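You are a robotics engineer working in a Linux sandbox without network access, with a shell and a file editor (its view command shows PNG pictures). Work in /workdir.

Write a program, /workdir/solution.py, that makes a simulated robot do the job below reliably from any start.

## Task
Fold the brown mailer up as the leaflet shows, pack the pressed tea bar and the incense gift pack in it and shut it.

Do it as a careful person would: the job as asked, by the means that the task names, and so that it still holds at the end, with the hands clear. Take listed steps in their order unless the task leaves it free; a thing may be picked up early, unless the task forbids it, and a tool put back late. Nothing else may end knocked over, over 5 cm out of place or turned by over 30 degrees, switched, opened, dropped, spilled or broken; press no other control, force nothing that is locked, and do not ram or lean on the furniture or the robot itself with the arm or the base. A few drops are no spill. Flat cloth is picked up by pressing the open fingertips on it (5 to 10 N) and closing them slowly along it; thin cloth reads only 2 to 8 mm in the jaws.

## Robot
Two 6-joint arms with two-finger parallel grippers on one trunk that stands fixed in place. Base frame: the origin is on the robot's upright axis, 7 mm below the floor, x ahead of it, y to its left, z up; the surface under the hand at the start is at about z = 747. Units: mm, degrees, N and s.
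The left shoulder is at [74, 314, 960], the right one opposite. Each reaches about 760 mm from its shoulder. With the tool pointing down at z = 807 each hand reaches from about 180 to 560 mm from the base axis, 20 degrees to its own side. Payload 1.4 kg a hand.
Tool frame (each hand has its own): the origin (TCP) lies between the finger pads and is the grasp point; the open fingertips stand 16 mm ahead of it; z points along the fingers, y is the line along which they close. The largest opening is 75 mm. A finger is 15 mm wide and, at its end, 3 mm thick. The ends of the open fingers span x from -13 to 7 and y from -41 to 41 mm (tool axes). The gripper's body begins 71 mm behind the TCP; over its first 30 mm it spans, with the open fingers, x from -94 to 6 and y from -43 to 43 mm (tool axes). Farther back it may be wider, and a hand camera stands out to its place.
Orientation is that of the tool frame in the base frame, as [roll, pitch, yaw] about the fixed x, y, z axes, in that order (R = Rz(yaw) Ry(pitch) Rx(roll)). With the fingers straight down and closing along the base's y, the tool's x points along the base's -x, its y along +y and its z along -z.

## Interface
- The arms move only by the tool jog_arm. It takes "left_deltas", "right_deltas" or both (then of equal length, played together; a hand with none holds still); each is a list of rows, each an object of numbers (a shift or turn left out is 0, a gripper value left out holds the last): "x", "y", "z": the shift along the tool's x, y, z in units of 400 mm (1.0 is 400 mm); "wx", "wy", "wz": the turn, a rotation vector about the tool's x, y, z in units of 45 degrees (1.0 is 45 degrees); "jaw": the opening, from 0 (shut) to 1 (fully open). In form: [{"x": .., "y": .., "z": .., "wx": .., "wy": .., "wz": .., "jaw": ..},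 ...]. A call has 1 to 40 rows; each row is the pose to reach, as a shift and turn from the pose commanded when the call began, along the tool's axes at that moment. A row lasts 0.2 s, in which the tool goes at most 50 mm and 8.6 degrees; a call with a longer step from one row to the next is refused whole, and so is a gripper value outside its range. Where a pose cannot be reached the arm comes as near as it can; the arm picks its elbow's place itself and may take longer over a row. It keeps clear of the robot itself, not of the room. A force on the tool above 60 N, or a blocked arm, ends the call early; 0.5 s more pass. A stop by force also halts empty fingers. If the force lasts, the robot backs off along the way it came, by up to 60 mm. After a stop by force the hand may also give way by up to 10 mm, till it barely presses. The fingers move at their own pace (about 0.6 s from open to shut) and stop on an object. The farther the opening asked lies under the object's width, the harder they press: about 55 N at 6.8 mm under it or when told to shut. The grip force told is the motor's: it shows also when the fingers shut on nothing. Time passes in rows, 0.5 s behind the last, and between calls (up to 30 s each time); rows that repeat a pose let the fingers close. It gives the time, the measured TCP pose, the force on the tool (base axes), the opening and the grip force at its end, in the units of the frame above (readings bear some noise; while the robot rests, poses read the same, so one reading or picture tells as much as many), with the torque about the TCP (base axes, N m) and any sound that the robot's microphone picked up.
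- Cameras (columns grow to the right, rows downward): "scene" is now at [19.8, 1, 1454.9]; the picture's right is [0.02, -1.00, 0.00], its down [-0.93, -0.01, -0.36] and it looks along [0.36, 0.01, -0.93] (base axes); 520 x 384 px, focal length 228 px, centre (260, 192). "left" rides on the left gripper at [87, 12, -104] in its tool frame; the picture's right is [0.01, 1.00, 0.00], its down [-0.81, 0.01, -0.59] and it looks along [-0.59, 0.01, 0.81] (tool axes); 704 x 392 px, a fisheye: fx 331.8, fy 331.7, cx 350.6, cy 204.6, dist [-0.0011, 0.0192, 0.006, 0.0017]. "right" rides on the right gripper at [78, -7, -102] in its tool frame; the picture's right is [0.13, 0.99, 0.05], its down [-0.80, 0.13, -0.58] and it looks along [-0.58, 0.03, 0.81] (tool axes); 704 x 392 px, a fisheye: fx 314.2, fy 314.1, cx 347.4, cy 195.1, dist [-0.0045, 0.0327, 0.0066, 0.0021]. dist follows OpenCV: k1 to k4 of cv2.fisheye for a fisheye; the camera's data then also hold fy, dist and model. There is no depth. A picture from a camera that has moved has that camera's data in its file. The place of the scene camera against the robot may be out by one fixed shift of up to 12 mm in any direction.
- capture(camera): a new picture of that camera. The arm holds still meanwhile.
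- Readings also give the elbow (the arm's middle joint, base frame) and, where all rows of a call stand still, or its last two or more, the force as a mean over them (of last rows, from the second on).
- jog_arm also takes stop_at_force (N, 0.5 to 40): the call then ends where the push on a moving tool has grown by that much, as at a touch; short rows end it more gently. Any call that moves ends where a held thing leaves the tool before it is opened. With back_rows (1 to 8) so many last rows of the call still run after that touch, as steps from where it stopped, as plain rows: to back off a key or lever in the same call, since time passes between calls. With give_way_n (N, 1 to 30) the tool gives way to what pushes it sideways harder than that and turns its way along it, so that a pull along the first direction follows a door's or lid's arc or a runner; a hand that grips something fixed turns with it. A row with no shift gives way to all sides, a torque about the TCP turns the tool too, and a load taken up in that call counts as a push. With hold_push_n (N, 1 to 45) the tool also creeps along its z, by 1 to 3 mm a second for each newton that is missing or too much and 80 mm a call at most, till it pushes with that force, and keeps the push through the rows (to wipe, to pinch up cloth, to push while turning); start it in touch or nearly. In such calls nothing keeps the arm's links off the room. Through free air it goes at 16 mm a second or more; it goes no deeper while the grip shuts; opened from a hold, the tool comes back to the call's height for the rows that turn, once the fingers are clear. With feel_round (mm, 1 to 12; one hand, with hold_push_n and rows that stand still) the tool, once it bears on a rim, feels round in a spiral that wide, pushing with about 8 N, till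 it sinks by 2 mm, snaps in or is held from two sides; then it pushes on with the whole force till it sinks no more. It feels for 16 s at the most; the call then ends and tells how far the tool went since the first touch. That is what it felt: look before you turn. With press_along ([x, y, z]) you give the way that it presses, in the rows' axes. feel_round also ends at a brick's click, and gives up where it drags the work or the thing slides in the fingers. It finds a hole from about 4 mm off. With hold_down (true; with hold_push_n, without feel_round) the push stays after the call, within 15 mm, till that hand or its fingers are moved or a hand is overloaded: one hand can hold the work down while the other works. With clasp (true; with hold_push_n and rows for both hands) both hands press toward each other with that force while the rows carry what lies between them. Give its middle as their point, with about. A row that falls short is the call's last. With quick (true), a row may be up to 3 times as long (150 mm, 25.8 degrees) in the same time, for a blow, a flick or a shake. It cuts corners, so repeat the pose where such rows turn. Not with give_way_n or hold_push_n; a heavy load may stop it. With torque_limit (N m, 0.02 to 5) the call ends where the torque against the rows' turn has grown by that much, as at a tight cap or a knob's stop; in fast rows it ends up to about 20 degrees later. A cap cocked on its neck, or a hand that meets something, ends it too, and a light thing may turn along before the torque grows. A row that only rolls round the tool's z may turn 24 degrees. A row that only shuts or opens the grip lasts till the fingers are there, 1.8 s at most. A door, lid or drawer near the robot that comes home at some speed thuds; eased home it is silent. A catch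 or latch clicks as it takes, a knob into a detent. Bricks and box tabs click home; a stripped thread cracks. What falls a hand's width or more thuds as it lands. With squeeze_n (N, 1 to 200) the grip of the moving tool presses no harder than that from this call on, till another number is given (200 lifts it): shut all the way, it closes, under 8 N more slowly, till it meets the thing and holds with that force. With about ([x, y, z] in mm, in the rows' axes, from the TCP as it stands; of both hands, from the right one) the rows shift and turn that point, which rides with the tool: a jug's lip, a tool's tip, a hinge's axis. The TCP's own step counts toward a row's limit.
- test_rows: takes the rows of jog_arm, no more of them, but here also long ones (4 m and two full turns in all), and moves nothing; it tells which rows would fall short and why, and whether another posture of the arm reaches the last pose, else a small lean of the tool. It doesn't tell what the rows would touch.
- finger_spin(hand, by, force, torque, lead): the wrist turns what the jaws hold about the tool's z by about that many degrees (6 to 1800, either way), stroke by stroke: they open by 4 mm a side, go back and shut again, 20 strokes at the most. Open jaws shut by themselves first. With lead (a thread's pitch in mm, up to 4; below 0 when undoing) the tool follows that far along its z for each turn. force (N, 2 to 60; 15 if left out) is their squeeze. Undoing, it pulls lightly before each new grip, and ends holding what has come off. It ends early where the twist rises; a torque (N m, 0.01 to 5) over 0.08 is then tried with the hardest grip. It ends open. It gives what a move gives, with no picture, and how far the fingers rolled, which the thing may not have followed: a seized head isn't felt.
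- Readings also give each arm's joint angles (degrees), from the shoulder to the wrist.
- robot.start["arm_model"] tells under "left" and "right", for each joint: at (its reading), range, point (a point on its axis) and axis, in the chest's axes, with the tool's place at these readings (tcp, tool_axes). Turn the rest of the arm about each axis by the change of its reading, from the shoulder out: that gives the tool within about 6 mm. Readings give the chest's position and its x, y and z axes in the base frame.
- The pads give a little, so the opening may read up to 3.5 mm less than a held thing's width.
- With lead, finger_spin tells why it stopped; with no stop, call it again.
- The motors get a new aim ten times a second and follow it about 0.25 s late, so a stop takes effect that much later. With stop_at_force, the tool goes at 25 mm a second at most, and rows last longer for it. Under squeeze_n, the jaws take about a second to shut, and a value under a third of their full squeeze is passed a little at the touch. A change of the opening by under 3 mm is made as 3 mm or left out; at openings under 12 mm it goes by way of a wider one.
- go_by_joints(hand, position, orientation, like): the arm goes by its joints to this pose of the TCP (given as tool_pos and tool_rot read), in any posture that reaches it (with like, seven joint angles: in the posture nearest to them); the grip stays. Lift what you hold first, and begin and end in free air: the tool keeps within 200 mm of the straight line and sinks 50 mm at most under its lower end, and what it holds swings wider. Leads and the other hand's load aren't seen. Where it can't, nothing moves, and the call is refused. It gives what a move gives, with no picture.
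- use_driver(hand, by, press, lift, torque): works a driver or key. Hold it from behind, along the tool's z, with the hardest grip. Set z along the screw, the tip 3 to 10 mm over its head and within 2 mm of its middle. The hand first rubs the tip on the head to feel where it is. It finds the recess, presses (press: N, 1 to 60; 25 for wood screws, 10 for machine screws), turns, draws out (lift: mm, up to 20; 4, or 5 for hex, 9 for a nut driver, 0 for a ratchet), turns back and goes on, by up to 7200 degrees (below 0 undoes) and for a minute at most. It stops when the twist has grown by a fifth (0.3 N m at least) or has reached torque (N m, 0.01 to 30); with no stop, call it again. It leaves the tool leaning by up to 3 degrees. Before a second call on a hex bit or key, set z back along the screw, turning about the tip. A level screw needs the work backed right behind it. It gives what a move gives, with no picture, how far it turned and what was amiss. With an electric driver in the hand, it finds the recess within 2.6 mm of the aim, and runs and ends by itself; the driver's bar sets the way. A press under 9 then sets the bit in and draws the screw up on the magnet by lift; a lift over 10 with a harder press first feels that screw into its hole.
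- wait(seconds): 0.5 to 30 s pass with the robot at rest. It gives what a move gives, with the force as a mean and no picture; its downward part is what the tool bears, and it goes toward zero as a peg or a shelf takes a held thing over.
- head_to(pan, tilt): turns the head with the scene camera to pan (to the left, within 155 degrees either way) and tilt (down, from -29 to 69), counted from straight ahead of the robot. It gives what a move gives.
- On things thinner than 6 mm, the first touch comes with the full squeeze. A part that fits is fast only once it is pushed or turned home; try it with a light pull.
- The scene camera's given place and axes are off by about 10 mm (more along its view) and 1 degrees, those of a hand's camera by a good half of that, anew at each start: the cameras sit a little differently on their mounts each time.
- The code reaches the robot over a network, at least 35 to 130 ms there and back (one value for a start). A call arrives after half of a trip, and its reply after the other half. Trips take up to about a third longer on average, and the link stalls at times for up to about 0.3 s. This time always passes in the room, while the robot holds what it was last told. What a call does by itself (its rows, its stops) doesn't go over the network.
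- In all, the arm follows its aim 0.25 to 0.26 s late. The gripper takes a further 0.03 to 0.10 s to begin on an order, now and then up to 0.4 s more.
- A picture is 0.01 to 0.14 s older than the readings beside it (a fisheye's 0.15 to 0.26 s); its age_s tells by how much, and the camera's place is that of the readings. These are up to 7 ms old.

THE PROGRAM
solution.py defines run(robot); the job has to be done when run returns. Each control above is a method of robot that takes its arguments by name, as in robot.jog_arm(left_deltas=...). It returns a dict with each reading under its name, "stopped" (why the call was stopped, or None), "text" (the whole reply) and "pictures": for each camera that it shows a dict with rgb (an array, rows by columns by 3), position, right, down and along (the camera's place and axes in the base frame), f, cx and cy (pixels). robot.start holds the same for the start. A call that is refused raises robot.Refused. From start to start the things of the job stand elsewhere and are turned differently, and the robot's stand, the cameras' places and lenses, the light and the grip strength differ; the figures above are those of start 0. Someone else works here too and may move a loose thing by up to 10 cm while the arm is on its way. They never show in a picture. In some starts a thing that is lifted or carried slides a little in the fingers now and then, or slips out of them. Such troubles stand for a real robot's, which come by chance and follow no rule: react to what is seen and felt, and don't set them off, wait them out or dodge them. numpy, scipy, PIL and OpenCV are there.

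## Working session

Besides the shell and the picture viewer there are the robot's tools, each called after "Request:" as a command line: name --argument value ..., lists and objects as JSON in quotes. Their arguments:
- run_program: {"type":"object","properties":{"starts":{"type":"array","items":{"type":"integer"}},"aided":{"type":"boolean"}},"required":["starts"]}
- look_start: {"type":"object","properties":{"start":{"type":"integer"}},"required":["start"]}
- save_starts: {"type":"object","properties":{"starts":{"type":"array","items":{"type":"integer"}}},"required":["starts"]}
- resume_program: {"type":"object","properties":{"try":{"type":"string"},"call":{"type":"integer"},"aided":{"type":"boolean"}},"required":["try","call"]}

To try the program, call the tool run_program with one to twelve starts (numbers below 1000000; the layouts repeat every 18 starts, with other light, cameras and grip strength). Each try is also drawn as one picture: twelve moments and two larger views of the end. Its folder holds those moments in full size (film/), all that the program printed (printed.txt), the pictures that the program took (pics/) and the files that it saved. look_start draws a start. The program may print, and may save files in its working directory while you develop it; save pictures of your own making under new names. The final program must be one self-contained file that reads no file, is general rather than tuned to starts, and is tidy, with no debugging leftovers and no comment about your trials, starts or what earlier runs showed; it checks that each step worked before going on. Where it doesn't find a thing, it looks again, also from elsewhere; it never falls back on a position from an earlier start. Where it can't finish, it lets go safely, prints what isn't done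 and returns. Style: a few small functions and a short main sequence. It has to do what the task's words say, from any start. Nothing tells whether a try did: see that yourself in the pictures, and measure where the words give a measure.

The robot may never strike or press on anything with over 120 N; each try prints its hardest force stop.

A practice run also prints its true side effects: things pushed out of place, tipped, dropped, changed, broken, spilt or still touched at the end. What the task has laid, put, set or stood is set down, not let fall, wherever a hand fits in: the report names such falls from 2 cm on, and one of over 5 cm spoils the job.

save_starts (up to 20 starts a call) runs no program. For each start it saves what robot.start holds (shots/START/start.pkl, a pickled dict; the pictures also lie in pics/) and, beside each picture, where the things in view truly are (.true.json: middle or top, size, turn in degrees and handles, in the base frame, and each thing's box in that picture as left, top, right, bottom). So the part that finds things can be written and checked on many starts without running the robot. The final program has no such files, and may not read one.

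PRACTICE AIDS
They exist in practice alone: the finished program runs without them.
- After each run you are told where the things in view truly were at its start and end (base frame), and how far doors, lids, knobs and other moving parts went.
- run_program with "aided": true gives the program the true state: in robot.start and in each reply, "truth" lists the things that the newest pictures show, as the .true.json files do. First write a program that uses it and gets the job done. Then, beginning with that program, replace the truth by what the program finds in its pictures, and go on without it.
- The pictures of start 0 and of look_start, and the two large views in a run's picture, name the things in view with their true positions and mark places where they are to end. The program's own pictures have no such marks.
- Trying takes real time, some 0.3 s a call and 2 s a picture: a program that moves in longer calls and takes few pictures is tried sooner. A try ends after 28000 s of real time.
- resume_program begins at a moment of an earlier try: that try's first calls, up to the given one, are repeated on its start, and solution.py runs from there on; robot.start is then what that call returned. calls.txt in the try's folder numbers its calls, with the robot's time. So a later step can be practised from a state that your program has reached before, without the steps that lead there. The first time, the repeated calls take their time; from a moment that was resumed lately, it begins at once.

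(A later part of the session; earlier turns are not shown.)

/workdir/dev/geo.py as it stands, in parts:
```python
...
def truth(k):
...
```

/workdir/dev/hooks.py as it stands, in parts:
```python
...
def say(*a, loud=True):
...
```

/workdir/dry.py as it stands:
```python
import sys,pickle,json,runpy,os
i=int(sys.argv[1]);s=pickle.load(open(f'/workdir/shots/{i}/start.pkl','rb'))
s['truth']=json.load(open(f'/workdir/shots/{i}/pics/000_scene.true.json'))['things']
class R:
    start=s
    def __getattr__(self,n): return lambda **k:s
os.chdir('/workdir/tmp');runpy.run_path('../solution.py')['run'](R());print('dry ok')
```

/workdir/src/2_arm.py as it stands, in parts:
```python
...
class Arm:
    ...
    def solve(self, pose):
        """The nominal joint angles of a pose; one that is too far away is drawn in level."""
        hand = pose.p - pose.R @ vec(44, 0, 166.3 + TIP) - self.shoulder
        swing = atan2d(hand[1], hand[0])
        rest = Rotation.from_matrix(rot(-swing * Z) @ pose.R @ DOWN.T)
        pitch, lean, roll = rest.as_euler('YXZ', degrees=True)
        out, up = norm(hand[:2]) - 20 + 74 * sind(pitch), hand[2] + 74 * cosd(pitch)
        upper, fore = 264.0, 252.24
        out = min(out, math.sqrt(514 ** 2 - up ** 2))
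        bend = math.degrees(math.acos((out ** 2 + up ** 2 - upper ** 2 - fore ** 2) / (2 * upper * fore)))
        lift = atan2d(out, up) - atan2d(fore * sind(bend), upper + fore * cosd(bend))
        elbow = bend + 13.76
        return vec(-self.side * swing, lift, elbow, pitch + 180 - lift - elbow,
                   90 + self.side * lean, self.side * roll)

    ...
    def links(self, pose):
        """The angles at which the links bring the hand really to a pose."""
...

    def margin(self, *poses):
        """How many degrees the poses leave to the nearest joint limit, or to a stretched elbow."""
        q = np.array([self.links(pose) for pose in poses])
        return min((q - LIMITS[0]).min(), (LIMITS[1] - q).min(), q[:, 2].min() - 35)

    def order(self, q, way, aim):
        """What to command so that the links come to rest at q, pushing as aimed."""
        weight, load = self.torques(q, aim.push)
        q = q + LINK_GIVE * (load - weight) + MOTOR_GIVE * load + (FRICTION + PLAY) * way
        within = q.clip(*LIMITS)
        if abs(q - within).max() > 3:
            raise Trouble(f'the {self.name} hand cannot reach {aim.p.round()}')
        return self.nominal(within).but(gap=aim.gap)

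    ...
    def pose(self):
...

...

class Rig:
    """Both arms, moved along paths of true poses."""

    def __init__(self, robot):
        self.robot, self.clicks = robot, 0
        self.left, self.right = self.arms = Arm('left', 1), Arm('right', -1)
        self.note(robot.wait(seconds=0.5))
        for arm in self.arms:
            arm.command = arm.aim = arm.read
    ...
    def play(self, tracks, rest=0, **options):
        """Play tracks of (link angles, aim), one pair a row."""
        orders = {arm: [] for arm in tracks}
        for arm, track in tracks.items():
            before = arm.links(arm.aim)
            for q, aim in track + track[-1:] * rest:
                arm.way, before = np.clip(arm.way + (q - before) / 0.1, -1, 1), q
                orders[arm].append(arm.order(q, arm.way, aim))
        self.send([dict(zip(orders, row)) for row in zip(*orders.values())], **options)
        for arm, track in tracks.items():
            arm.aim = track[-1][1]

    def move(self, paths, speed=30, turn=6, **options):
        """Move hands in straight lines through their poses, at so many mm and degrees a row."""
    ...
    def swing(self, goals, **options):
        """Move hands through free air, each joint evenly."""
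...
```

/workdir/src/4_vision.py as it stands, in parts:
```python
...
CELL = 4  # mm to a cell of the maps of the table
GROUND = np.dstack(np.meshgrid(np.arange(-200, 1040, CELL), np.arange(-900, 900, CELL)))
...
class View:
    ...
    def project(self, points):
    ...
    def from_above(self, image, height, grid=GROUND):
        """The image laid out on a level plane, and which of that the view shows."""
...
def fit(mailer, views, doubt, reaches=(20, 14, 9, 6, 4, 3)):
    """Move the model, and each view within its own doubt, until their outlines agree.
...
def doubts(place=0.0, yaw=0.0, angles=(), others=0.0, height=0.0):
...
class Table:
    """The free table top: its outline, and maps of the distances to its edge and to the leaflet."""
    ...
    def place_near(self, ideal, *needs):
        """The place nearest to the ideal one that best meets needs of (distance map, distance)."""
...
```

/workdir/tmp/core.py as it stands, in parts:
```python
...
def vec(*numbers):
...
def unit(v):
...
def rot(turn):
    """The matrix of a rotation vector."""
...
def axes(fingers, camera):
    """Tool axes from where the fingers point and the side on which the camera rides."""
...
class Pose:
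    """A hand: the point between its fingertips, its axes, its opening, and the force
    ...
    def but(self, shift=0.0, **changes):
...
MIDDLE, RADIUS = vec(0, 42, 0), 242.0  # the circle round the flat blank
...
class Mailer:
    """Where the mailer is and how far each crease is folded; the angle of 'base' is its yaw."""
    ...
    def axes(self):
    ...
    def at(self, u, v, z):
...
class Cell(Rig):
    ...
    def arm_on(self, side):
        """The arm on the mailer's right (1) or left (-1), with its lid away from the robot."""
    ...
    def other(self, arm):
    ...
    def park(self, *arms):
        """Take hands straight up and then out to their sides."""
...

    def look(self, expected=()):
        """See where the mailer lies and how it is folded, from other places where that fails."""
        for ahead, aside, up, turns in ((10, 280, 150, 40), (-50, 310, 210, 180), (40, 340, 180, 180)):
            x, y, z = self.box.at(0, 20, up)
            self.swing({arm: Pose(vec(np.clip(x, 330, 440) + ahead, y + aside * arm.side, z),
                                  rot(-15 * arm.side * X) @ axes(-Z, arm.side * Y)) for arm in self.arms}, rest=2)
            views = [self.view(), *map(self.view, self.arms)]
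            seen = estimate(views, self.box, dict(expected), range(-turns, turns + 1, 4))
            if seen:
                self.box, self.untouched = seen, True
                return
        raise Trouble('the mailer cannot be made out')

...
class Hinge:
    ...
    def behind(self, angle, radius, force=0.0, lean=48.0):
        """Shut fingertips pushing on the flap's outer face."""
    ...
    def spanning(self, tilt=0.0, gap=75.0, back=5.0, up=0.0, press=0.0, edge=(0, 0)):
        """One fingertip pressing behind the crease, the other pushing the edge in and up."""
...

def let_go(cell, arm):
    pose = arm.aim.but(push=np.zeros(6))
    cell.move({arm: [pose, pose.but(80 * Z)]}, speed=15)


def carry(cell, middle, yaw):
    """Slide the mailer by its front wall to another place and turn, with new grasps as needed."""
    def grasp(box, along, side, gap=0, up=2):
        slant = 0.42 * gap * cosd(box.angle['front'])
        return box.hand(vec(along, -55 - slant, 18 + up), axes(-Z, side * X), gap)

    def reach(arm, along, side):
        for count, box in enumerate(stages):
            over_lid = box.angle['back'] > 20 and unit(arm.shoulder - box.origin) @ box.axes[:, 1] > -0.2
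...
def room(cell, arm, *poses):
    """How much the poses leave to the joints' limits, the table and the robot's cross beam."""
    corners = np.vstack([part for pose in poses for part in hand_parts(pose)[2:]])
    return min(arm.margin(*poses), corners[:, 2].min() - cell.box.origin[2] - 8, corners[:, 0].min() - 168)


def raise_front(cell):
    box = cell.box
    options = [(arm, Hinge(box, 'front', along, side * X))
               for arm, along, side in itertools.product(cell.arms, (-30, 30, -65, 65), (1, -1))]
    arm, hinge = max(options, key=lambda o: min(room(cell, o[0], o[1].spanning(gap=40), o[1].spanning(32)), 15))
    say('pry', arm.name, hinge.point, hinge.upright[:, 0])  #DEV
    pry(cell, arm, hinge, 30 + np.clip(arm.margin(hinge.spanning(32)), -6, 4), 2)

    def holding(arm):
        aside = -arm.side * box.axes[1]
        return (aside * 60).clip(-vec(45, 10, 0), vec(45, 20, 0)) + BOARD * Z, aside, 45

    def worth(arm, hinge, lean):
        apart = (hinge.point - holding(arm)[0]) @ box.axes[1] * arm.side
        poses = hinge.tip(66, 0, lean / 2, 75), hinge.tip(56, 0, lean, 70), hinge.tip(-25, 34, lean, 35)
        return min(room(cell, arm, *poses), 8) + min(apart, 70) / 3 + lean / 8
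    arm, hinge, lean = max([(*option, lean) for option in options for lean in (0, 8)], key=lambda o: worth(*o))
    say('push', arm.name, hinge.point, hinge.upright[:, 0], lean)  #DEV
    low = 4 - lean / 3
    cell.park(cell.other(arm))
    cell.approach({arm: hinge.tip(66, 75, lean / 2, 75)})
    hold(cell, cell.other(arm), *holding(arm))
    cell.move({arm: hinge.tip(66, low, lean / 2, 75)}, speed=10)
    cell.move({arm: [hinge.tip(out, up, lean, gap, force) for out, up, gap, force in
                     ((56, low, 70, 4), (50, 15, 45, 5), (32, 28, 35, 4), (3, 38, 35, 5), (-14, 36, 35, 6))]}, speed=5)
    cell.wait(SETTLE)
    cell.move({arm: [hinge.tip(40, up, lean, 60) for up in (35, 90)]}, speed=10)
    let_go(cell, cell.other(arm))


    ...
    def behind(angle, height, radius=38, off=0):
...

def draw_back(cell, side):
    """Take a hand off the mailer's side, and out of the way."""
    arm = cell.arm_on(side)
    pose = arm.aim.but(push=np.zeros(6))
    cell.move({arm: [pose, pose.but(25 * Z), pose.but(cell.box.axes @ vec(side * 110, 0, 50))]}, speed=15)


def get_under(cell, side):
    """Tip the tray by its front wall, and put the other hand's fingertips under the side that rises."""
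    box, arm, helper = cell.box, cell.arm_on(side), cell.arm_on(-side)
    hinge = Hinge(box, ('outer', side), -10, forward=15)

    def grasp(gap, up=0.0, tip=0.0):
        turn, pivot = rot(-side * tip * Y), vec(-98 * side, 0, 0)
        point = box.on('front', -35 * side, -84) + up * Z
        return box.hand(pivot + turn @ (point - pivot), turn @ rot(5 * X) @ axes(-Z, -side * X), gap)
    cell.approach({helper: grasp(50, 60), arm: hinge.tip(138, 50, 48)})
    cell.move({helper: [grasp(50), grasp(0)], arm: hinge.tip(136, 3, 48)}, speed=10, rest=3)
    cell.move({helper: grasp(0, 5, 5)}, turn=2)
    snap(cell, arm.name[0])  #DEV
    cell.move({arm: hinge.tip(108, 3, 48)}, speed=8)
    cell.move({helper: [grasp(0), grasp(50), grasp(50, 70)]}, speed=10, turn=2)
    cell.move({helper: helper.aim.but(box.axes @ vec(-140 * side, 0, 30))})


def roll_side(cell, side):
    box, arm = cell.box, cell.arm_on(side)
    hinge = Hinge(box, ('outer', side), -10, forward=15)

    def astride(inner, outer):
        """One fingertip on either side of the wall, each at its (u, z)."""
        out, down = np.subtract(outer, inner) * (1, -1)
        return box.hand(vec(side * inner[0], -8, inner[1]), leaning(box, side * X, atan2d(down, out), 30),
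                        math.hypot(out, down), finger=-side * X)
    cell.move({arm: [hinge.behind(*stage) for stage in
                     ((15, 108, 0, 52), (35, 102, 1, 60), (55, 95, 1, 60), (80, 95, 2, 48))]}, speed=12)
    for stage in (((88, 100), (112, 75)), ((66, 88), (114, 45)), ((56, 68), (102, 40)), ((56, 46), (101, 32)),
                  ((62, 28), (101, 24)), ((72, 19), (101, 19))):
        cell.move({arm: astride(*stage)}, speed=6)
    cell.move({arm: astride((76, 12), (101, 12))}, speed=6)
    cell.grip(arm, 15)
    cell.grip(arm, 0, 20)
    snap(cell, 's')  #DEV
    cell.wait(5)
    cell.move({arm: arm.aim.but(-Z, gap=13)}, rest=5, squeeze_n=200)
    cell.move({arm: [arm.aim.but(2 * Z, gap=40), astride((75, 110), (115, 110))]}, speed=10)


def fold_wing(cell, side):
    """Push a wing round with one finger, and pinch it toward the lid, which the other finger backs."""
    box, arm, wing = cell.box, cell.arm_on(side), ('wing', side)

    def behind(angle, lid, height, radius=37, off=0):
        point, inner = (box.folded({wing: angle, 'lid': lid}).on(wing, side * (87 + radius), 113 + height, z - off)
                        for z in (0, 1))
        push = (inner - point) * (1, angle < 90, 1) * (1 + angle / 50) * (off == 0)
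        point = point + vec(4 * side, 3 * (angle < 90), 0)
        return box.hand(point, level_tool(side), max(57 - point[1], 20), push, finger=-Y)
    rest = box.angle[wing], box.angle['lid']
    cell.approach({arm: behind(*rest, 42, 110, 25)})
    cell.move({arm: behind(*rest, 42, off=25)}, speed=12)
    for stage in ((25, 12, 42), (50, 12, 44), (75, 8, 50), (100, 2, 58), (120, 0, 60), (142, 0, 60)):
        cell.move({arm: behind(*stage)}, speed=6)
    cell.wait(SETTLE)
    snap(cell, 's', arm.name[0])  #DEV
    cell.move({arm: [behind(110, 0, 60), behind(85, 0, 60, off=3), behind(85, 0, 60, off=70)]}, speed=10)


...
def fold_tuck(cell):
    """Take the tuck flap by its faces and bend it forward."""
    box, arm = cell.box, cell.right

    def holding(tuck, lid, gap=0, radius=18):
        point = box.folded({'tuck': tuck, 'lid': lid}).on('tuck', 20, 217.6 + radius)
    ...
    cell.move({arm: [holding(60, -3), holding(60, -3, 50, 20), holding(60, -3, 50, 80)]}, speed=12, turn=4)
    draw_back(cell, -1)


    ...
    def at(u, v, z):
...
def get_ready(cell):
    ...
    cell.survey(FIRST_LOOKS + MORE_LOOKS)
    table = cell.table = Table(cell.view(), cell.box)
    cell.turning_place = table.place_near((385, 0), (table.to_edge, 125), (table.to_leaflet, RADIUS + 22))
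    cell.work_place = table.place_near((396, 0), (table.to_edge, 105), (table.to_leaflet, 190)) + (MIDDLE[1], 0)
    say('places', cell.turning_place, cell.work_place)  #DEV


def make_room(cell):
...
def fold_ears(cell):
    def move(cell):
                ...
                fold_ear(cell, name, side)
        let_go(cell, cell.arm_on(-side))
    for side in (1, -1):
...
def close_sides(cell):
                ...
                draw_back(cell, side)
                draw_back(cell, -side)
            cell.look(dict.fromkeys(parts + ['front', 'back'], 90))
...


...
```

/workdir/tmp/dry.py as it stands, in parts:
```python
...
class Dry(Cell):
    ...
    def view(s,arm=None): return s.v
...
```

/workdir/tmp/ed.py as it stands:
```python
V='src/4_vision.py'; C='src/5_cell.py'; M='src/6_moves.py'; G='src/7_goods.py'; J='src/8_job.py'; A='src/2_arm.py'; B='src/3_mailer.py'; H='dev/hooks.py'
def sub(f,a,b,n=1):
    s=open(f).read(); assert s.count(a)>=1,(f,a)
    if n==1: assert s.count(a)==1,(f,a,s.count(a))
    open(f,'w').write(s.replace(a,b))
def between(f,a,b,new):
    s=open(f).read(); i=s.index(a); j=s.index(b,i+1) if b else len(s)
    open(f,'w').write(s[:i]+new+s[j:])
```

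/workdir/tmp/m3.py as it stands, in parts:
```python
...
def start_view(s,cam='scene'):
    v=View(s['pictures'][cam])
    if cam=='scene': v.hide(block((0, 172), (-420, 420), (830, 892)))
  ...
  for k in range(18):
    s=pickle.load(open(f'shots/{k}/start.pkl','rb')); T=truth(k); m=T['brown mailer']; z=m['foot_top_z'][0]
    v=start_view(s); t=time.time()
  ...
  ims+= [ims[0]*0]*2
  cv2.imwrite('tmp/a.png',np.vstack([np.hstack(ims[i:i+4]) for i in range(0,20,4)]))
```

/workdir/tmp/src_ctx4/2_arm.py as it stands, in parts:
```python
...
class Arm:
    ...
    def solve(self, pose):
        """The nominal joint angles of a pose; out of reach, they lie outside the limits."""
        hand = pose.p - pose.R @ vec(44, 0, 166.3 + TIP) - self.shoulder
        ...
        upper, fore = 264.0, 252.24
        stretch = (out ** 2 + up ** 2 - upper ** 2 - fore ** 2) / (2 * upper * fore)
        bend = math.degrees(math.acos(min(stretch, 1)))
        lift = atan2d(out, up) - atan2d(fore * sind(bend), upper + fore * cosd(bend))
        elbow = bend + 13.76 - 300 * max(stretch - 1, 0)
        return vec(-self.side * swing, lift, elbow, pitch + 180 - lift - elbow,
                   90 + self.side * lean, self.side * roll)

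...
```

```bash
cd /workdir && python3 - <<'E'
import sys; sys.path.insert(0,'tmp')
from ed import *
sub('tmp/dry.py',"(999,)","(999,'')")
between(M,"def let_go","def carry",'''def let_go(cell, *arms):
    """Stop pressing, lift the hands a little and draw them back along their fingers."""
    poses = {arm: arm.aim.but(push=np.zeros(6)) for arm in arms}
    cell.move({arm: [pose, pose.but(15 * Z), pose.but(10 * Z - 100 * pose.R[:, 2])] for arm, pose in poses.items()}, speed=15)


''')
between(M,"def draw_back","def get_under","")
sub(M,"draw_back(cell, -1)","let_go(cell, cell.left)",2)
sub(J,"""                draw_back(cell, side)
                draw_back(cell, -side)
""","                let_go(cell, *cell.arms)\n")
sub(J,"                    draw_back(cell, side)\n","")
sub(M,"astride((75, 110), (115, 110))]","astride((75, 110), (115, 110)), astride((160, 120), (200, 120))]")
sub(J,"draw_back(cell, -side)","let_go(cell, cell.arm_on(-side))")
E
./mk full && (python3 tmp/dry.py "range(9)" > tmp/d1.txt & python3 tmp/dry.py "range(9,18)" > tmp/d2.txt; wait; cat tmp/d1.txt tmp/d2.txt)
```

```text
LAYOUT 0
    places [348.  -8.] [438.   0.]
   raise_front/pry beam:0(l[242  92 748] f25 move)
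   raise_front beam:4(l[243  92 808] f0 move)
   blank leaflet:-1(r[ 356 -217  897] f0 swing)
LAYOUT 1
    places [360.   0.] [438.   0.]
   blank leaflet:-2(r[ 411 -299  891] f0 swing)
LAYOUT 2
    places [384.   0.] [438.   0.]
    MISHAP the right hand cannot reach [400.  23. 875.]
Backing off: the right hand cannot reach [400.  23. 875.]
  TROUBLE fold up the front and back walls mishap
   raise_front/pry margin:3(r[400  23 824] f0 swing) arms:11(r[400  23 814] f0 move)
   raise_front/park margin:-6(r[393  17 875] f0 move) cmd:-0(r[399  22 849] f0 move)
LAYOUT 3
    places [376.   0.] [438.   0.]
   raise_front/pry beam:0(r[237 -70 741] f10 move) arms:7(r[237 -70 817] f0 move)
   raise_front/park arms:9(r[237 -70 844] f0 move)
   raise_front beam:0(l[250 -38 747] f0 move)
   carry margin:-5(r[337 103 824] f0 move) beam:3(r[ 234 -128  817] f0 move)
   carry/look/look margin:-1(r[348  87 831] f0 swing)
LAYOUT 4
    places [384.   0.] [438.   0.]
   raise_front/pry arms:9(l[343 -18 819] f0 swing)
LAYOUT 5
    places [384.   0.] [438.   0.]
LAYOUT 6
    places [368.   4.] [438.   0.]
    MISHAP the right hand cannot reach [503. -39. 873.]
Backing off: the right hand cannot reach [503. -39. 873.]
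  TROUBLE fold up the front and back walls mishap
   raise_front/pry margin:-6(r[502 -40 818] f0 move)
   raise_front/park margin:-6(r[488 -46 873] f0 move) cmd:-0(r[495 -43 845] f0 move)
LAYOUT 7
    places [384.   0.] [438.   0.]
   see_good/park margin:2(l[388 408 900] f0 move)
LAYOUT 8
    places [348. -48.] [414. -44.]
   see_good/park margin:1(l[388 408 900] f0 move)
   raise_front/pry arms:4(r[286 -11 780] f0 move)
   raise_front/park arms:5(r[286 -11 832] f0 move)
   hold beam:0(r[344 -79 737] f16 move)
   let_go margin:1(l[354  34 800] f0 move) beam:0(r[344 -79 737] f16 move)
   press_ears margin:3(l[377  34 801] f0 move)
   press_home margin:1(l[354  34 800] f14 move)
   lay_in margin:-2(l[348 -74 824] f0 move)
   lay_in/set_down/set_down margin:-2(l[348 -74 824] f0 move)
   wing/press_home margin:1(l[354  34 800] f14 move)
   wing/fold_wing margin:2(l[415  18 855] f2 move)
   wing/let_go margin:1(l[354  34 800] f0 move)
LAYOUT 9
    places [384.   0.] [438.   0.]
    MISHAP the right hand cannot reach [378.  22. 900.]
Backing off: the right hand cannot reach [378.  22. 900.]
  TROUBLE fold up the front and back walls mishap
   move_aside/pick margin:1(r[ 228 -560  853] f0 swing) wall:-108(r[ 228 -560  743] f0 grip)
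   move_aside wall:-76(r[ 249 -554  764] f0 swing)
   raise_front/park margin:-6(r[378  22 900] f0 move)
LAYOUT 10
    places [384.   0.] [438.   0.]
LAYOUT 11
    places [420.   4.] [442.   0.]
   move_aside/pick margin:-6(r[ 584 -381  788] f0 move) cmd:0(r[ 569 -380  854] f0 swing)
   move_aside margin:-1(r[ 579 -391  767] f0 swing)
LAYOUT 12Traceback (most recent call last):
  File "/workdir/tmp/dry.py", line 83, in <module>
    for k in eval(sys.argv[1]): job(k)
                                ~~~^^^
  File "/workdir/tmp/dry.py", line 71, in job
    try: c.survey(FIRST_LOOKS+MORE_LOOKS)
         ~~~~~~~~^^^^^^^^^^^^^^^^^^^^^^^^
  File "/workdir/tmp/core.py", line 949, in survey
    self.park(arm)
    ~~~~~~~~~^^^^^
  File "/workdir/tmp/core.py", line 879, in park
    self.move({arm: arm.aim.but(Z * max(CLEAR - 60 - arm.aim.p[2], 0)) for arm in arms})
    ~~~~~~~~~^^^^^^^^^^^^^^^^^^^^^^^^^^^^^^^^^^^^^^^^^^^^^^^^^^^^^^^^^^^^^^^^^^^^^^^^^^^
  File "/workdir/tmp/core.py", line 285, in move
    self.play(tracks, **options)
    ~~~~~~~~~^^^^^^^^^^^^^^^^^^^
  File "/workdir/tmp/dry.py", line 38, in play
    o=a.order(q,np.zeros(6),aim); H=pts(hand_parts(o)); s.put(name,'beam',norm(np.maximum(np.maximum(vec(0,-420,830)-H,H-vec(170,420,890)),0)).min())
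  File "/workdir/tmp/core.py", line 192, in order
    raise Trouble(f'the {self.name} hand cannot reach {aim.p.round()}')
core.Trouble: the left hand cannot reach [337. -49. 876.]
```

```bash
cd /workdir && python3 - <<'E'
import sys; sys.path[:0]=['dev','tmp']
from m3 import *
ims=[]
for k,cam in ((9,'scene'),(12,'scene')):
    s=pickle.load(open(f'shots/{k}/start.pkl','rb')); v=start_view(s,cam); a=cv2.resize(s['pictures'][cam]['rgb'][:,:,::-1],None,fx=1.5,fy=1.5).copy()
    for y in (-600,-700,-800,-900,-1000):
        P=v.project(np.linspace(vec(-200,y,7),vec(1000,y,7),20))*1.5; cv2.polylines(a,[P.astype(np.int32)],False,(0,255,255),1); cv2.putText(a,str(y),P[4].astype(int),0,.4,(0,0,255))
    ims.append(a)
cv2.imwrite('tmp/a.png',np.hstack(ims))
E
```

```text
(no output)
```

View /workdir/tmp/a.png

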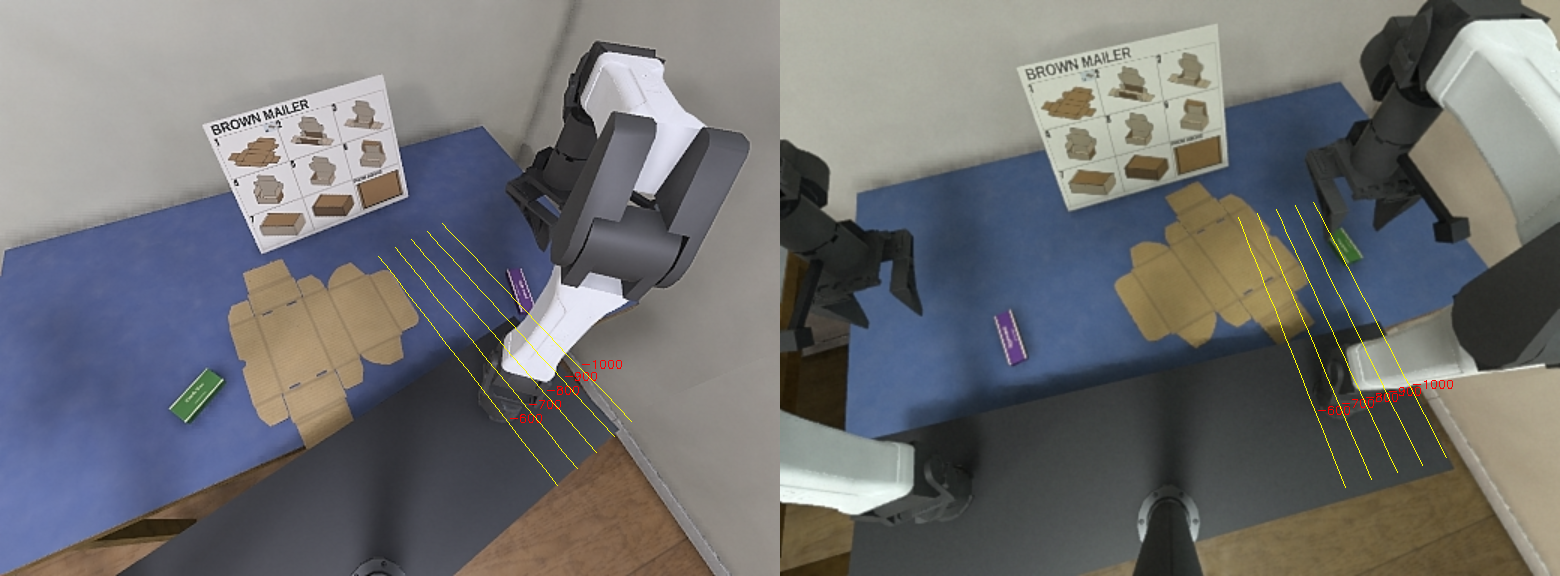

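```bash
cd /workdir && python3 - <<'E'
import sys; sys.path.insert(0,'tmp')
from ed import *
sub(A,"; one that is too far away is drawn in level.","; out of reach, they lie outside the limits.")
sub(A,"""        out = min(out, math.sqrt(514 ** 2 - up ** 2))
        bend = math.degrees(math.acos((out ** 2 + up ** 2 - upper ** 2 - fore ** 2) / (2 * upper * fore)))
""","""        stretch = (out ** 2 + up ** 2 - upper ** 2 - fore ** 2) / (2 * upper * fore)
        bend = math.degrees(math.acos(min(stretch, 1)))
""")
sub(A,"elbow = bend + 13.76\n","elbow = bend + 13.76 - 300 * max(stretch - 1, 0)\n")
sub(A,"    def margin(self",'''    def nearest(self, pose):
        """The same, but a pose that is too far away is drawn in at its height."""
        inward = unit((self.shoulder - pose.p) * (1, 1, 0))
        for by in range(0, 200, 3):
            q = self.links(pose.but(by * inward))
            if q[2] > 27 and q[3] < 87:
                break
        return q

    def margin(self''')
s=open(A).read(); i=s.index('class Rig'); open(A,'w').write(s[:i]+s[i:].replace('arm.links(','arm.nearest('))
sub(A,"abs(q - within).max() > 3","abs(q - within).max() > 8")
sub(M,"""    return min(arm.margin(*poses), corners[:, 2].min() - cell.box.origin[2] - 8, corners[:, 0].min() - 168)
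""","""    to_beam = np.maximum(corners[:, 0] - 168, abs(corners[:, 1]) - 450).min()
    return min(arm.margin(*poses), corners[:, 2].min() - cell.box.origin[2] - 8, to_beam)
""")
sub(M,"""    arm, hinge = max(options, key=lambda o: min(room(cell, o[0], o[1].spanning(gap=40), o[1].spanning(32)), 15))
""","""
    def ease(arm, hinge):
        flat = hinge.spanning(gap=66)
        return min(room(cell, arm, flat, hinge.spanning(32)), 15) + min(flat.p[0], 290) / 5
    arm, hinge = max(options, key=lambda option: ease(*option))
    cell.park(cell.other(arm))
""")
sub(M,"+ min(apart, 70) / 3 + lean / 8","+ min(apart, 70) / 3 + lean / 8 + min(poses[0].p[0], 290) / 5")
sub('tmp/dry.py',"wall=0","wall=-120")
E
./mk full && (python3 tmp/dry.py "range(9)" > tmp/d1.txt & python3 tmp/dry.py "range(9,18)" > tmp/d2.txt; wait; cat tmp/d1.txt tmp/d2.txt)
```

```text
LAYOUT 0
    places [348.  -8.] [438.   0.]
   raise_front/pry beam:4(l[244  -3 748] f25 move)
   raise_front beam:4(r[245  -3 808] f0 move)
   blank leaflet:-1(r[ 356 -217  897] f0 swing)
LAYOUT 1
    places [360.   0.] [438.   0.]
   blank leaflet:-2(r[ 411 -299  891] f0 swing)
LAYOUT 2
    places [384.   0.] [438.   0.]
   raise_front/park margin:2(r[361  13 900] f0 move)
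LAYOUT 3
    places [376.   0.] [438.   0.]
   raise_front/pry beam:0(r[249 -37 742] f30 move)
   raise_front beam:0(l[250 -38 747] f0 move)
   carry margin:-1(r[337 103 815] f0 move) beam:3(r[ 234 -128  817] f0 move)
   carry/look/look margin:4(r[346  84 831] f0 swing)
LAYOUT 4
    places [384.   0.] [438.   0.]
LAYOUT 5
    places [384.   0.] [438.   0.]
LAYOUT 6
    places [368.   4.] [438.   0.]
   raise_front/park margin:1(r[493 -83 873] f0 move)
   raise_front/pry margin:-2(r[514 -72 818] f0 swing)
   raise_front margin:4(l[471  50 819] f0 swing)
   blank leaflet:20(r[ 405 -325  892] f0 swing)
   fold_ear leaflet:-4(r[ 490 -180  795] f0 swing)
   wing/fold_wing leaflet:-34(r[ 490 -201  845] f0 swing)
LAYOUT 7
    places [384.   0.] [438.   0.]
   see_good/park margin:2(l[388 408 900] f0 move)
LAYOUT 8
    places [348. -48.] [414. -44.]
   see_good/park margin:1(l[388 408 900] f0 move)
   hold beam:0(r[344 -79 737] f16 move)
   let_go margin:1(l[354  34 800] f0 move) beam:0(r[344 -79 737] f16 move)
   press_ears margin:3(l[377  34 801] f0 move)
   press_home margin:1(l[354  34 800] f14 move)
   lay_in margin:-2(l[348 -74 824] f0 move)
   lay_in/set_down/set_down margin:-2(l[348 -74 824] f0 move)
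   wing/press_home margin:1(l[354  34 800] f14 move)
   wing/fold_wing margin:2(l[415  18 855] f2 move)
   wing/let_go margin:1(l[354  34 800] f0 move)
LAYOUT 9
    places [384.   0.] [438.   0.]
   raise_front/park margin:2(r[367  11 900] f0 move)
LAYOUT 10
    places [384.   0.] [438.   0.]
LAYOUT 11
    places [420.   4.] [442.   0.]
   see_good/park margin:1(r[ 386 -423  900] f0 move)
   move_aside/pick margin:-3(r[ 575 -377  836] f0 move)
   move_aside margin:3(r[ 571 -389  767] f0 swing)
LAYOUT 12
    places [368.   0.] [438.   0.]
   survey/park margin:1(l[311 -16 900] f0 move)
   look/look margin:-5(r[ 410 -518  898] f0 swing) cmd:-0(r[ 410 -518  898] f0 swing)
   raise_front/pry margin:0(r[ 412 -510  893] f0 swing) cmd:0(r[ 412 -510  893] f0 swing)
   carry margin:0(r[ 412 -510  894] f0 swing) cmd:0(r[ 412 -510  894] f0 swing)
LAYOUT 13
    places [384.   8.] [438.   0.]
   blank leaflet:2(r[ 450 -222  892] f0 swing)
LAYOUT 14
    places [384.   0.] [438.   0.]
   look/look margin:-4(r[ 357 -473  885] f0 swing) cmd:-0(r[ 357 -473  885] f0 swing)
   raise_front/pry margin:2(r[ 361 -465  883] f0 swing)
   carry/park margin:-4(r[ 357 -473  900] f0 move) cmd:-0(r[ 357 -473  900] f0 move)
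LAYOUT 15
    places [356.   0.] [438.   0.]
   see_good/park margin:2(l[388 408 900] f0 move)
   raise_front/park beam:4(l[229 -64 848] f0 move)
   raise_front/pry beam:0(l[229 -64 747] f10 move)
   raise_front beam:0(r[231 -99 753] f0 move)
   carry margin:1(l[ 331 -107  830] f0 move)
   carry/look/look margin:4(l[341 -91 837] f0 swing)
LAYOUT 16
    places [412. -76.] [438. -52.]
   survey/park margin:1(l[424  41 900] f0 move)
   let_go margin:1(l[378  26 808] f0 move)
   press_ears margin:3(l[401  26 809] f0 move)
   press_home margin:1(l[378  26 808] f14 move)
   lay_in margin:-1(l[369 -53 835] f0 move)
   lay_in/set_down/set_down margin:-2(l[361 -68 812] f0 move)
   wing/press_home margin:1(l[378  26 808] f14 move)
   wing/fold_wing margin:2(l[439  10 863] f2 move)
   wing/let_go margin:1(l[378  26 808] f0 move)
LAYOUT 17
    places [384.   0.] [438.   0.]
   carry margin:4(l[333 -97 816] f0 move)
```

```bash
cd /workdir && python3 - <<'E'
import sys; sys.path.insert(0,'tmp')
from ed import *
between(J,"    table = cell.table = Table(","    say('places'",'''    table = cell.table = Table(cell.view(), cell.box)
    central, off_beam = (-abs(GROUND[..., 1]), -24), (2 * GROUND[..., 0], 2 * 384)
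    for_wrists = cv2.erode(table.to_leaflet, np.ones((300 // CELL, 1))), 200
    cell.turning_place = table.place_near((385, 0), central, (table.to_edge, 125), (table.to_leaflet, RADIUS + 20))
    cell.work_place = table.place_near((396, 0), central, (table.to_edge, 85), off_beam, for_wrists) + (MIDDLE[1], 0)
''')
sub(M,"behind(*rest, 42, 110, 25)","behind(*rest, 42, 75, 16)")
sub(M,"behind(*rest, 42, off=25)","behind(*rest, 42, off=16)")
between(C,"            x, y, z = self.box.at(0, 20, up)","            views = [self.view()",'''            self.swing({arm: self.lookout(arm, ahead, aside, up) for arm in self.arms}, rest=2)
''')
sub(C,"    def look(self",'''    def lookout(self, arm, ahead, aside, up):
        """A pose from which a hand sees the mailer from its own side."""
        x, y, z = self.box.at(0, 20, up) + aside * arm.side * Y
        far_out = max(abs(y) - 360, 0)
        return Pose(vec(np.clip(x, 330, 440) + ahead - far_out / 2, y, z),
                    rot(-15 * arm.side * X) @ axes(-Z, vec(-far_out, 400 * arm.side, 0)))

    def look(self''')
E
./mk full && (python3 tmp/dry.py "[0,6,8,12]" > tmp/d1.txt & python3 tmp/dry.py "[14,16,11,5]" > tmp/d2.txt; wait; cat tmp/d1.txt tmp/d2.txt)
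cat > o <<'E'
#!/bin/bash
# o [run-prefix] [tail] : logs of the last (or given) batch
p=${1:--}; [ "$p" = - ] && p=$(ls /workdir/runs | sort | tail -1 | cut -c1-3); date
for d in /workdir/runs/$p*; do echo "#### $d"; tail -n ${2:-200} $d/out.txt | cut -c1-260; done
E
```

```text
LAYOUT 0
    places [352. -16.] [430.   0.]
   raise_front/pry beam:4(l[244  -3 748] f25 move)
   raise_front beam:4(r[245  -3 808] f0 move)
   blank leaflet:-1(r[ 356 -217  897] f0 swing)
   carry beam:4(r[276 -98 779] f0 move)
   hold beam:5(l[360  35 750] f22 move)
LAYOUT 6
    places [372.   4.] [426.  24.]
   raise_front/park margin:1(r[493 -83 873] f0 move)
   raise_front/pry margin:-2(r[514 -72 818] f0 swing)
   raise_front margin:4(l[471  50 819] f0 swing)
   blank leaflet:20(r[ 405 -325  892] f0 swing)
   raise_back leaflet:17(r[ 347 -232  746] f0 move)
   hold beam:1(l[356  59 745] f22 move)
   fold_ear leaflet:20(r[ 478 -156  795] f0 swing)
   wing/fold_wing leaflet:6(r[ 469 -142  845] f0 swing)
LAYOUT 8
    places [336. -24.] [426. -24.]
   see_good/park margin:1(l[388 408 900] f0 move)
   carry beam:1(l[254  37 803] f0 move)
   hold beam:2(r[356 -59 737] f22 move)
LAYOUT 12
    places [372.  -4.] [438.   0.]
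   survey/park margin:1(l[311 -16 900] f0 move)
LAYOUT 14
    places [384.   0.] [438.   0.]
LAYOUT 16
    places [372. -24.] [426. -24.]
   survey/park margin:1(l[424  41 900] f0 move)
   hold beam:1(r[356 -59 745] f22 move)
LAYOUT 11
    places [420.   4.] [438.   0.]
   see_good/park margin:1(r[ 386 -423  900] f0 move)
   move_aside/pick margin:-3(r[ 575 -377  836] f0 move)
   move_aside margin:3(r[ 571 -389  767] f0 swing)
LAYOUT 5
    places [384.   0.] [438.   0.]
```

```bash
cd /workdir && cat > tmp/m5.py <<'E'
import sys; sys.path[:0]=['dev','tmp']
from m3 import *
ims=[]
for k in eval(sys.argv[1]):
    s=pickle.load(open(f'shots/{k}/start.pkl','rb')); T=truth(k); m=T['brown mailer']; z=m['foot_top_z'][0]
    v=start_view(s); b0=Mailer((*m['centre'][:2],z),m['yaw']); v.doubt=vec(10,10,14,1,1,1); fit(b0,[v],doubts(),(45,30,20,12,6,4,3))
    t=Table(v,b0); edge,stand=t.to_edge,t.to_leaflet
    a=v.from_above(v.rgb,z)[0].clip(0,255).astype(np.uint8); a[(edge>0)&(edge<6)]=(255,255,0); a[(stand>0)&(stand<6)]=(255,0,0)
    ims.append(a.transpose(1,0,2)[::-1,::-1,::-1][30:250,25:425])
while len(ims)%4: ims.append(ims[0]*0)
cv2.imwrite('tmp/a.png',np.vstack([np.hstack(ims[i:i+4]) for i in range(0,len(ims),4)]))
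E
python3 tmp/m5.py "[8,16,0,6]"
```

```text
(no output)
```

View /workdir/tmp/a.png

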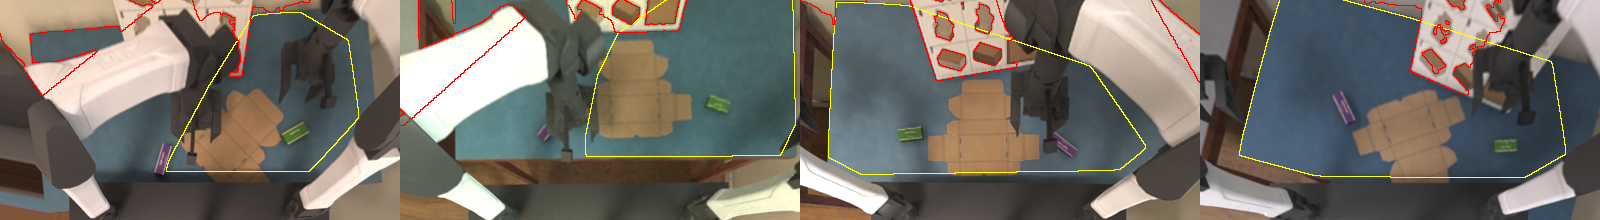

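```bash
cd /workdir && ./mk full
```

```text
(no output)
```

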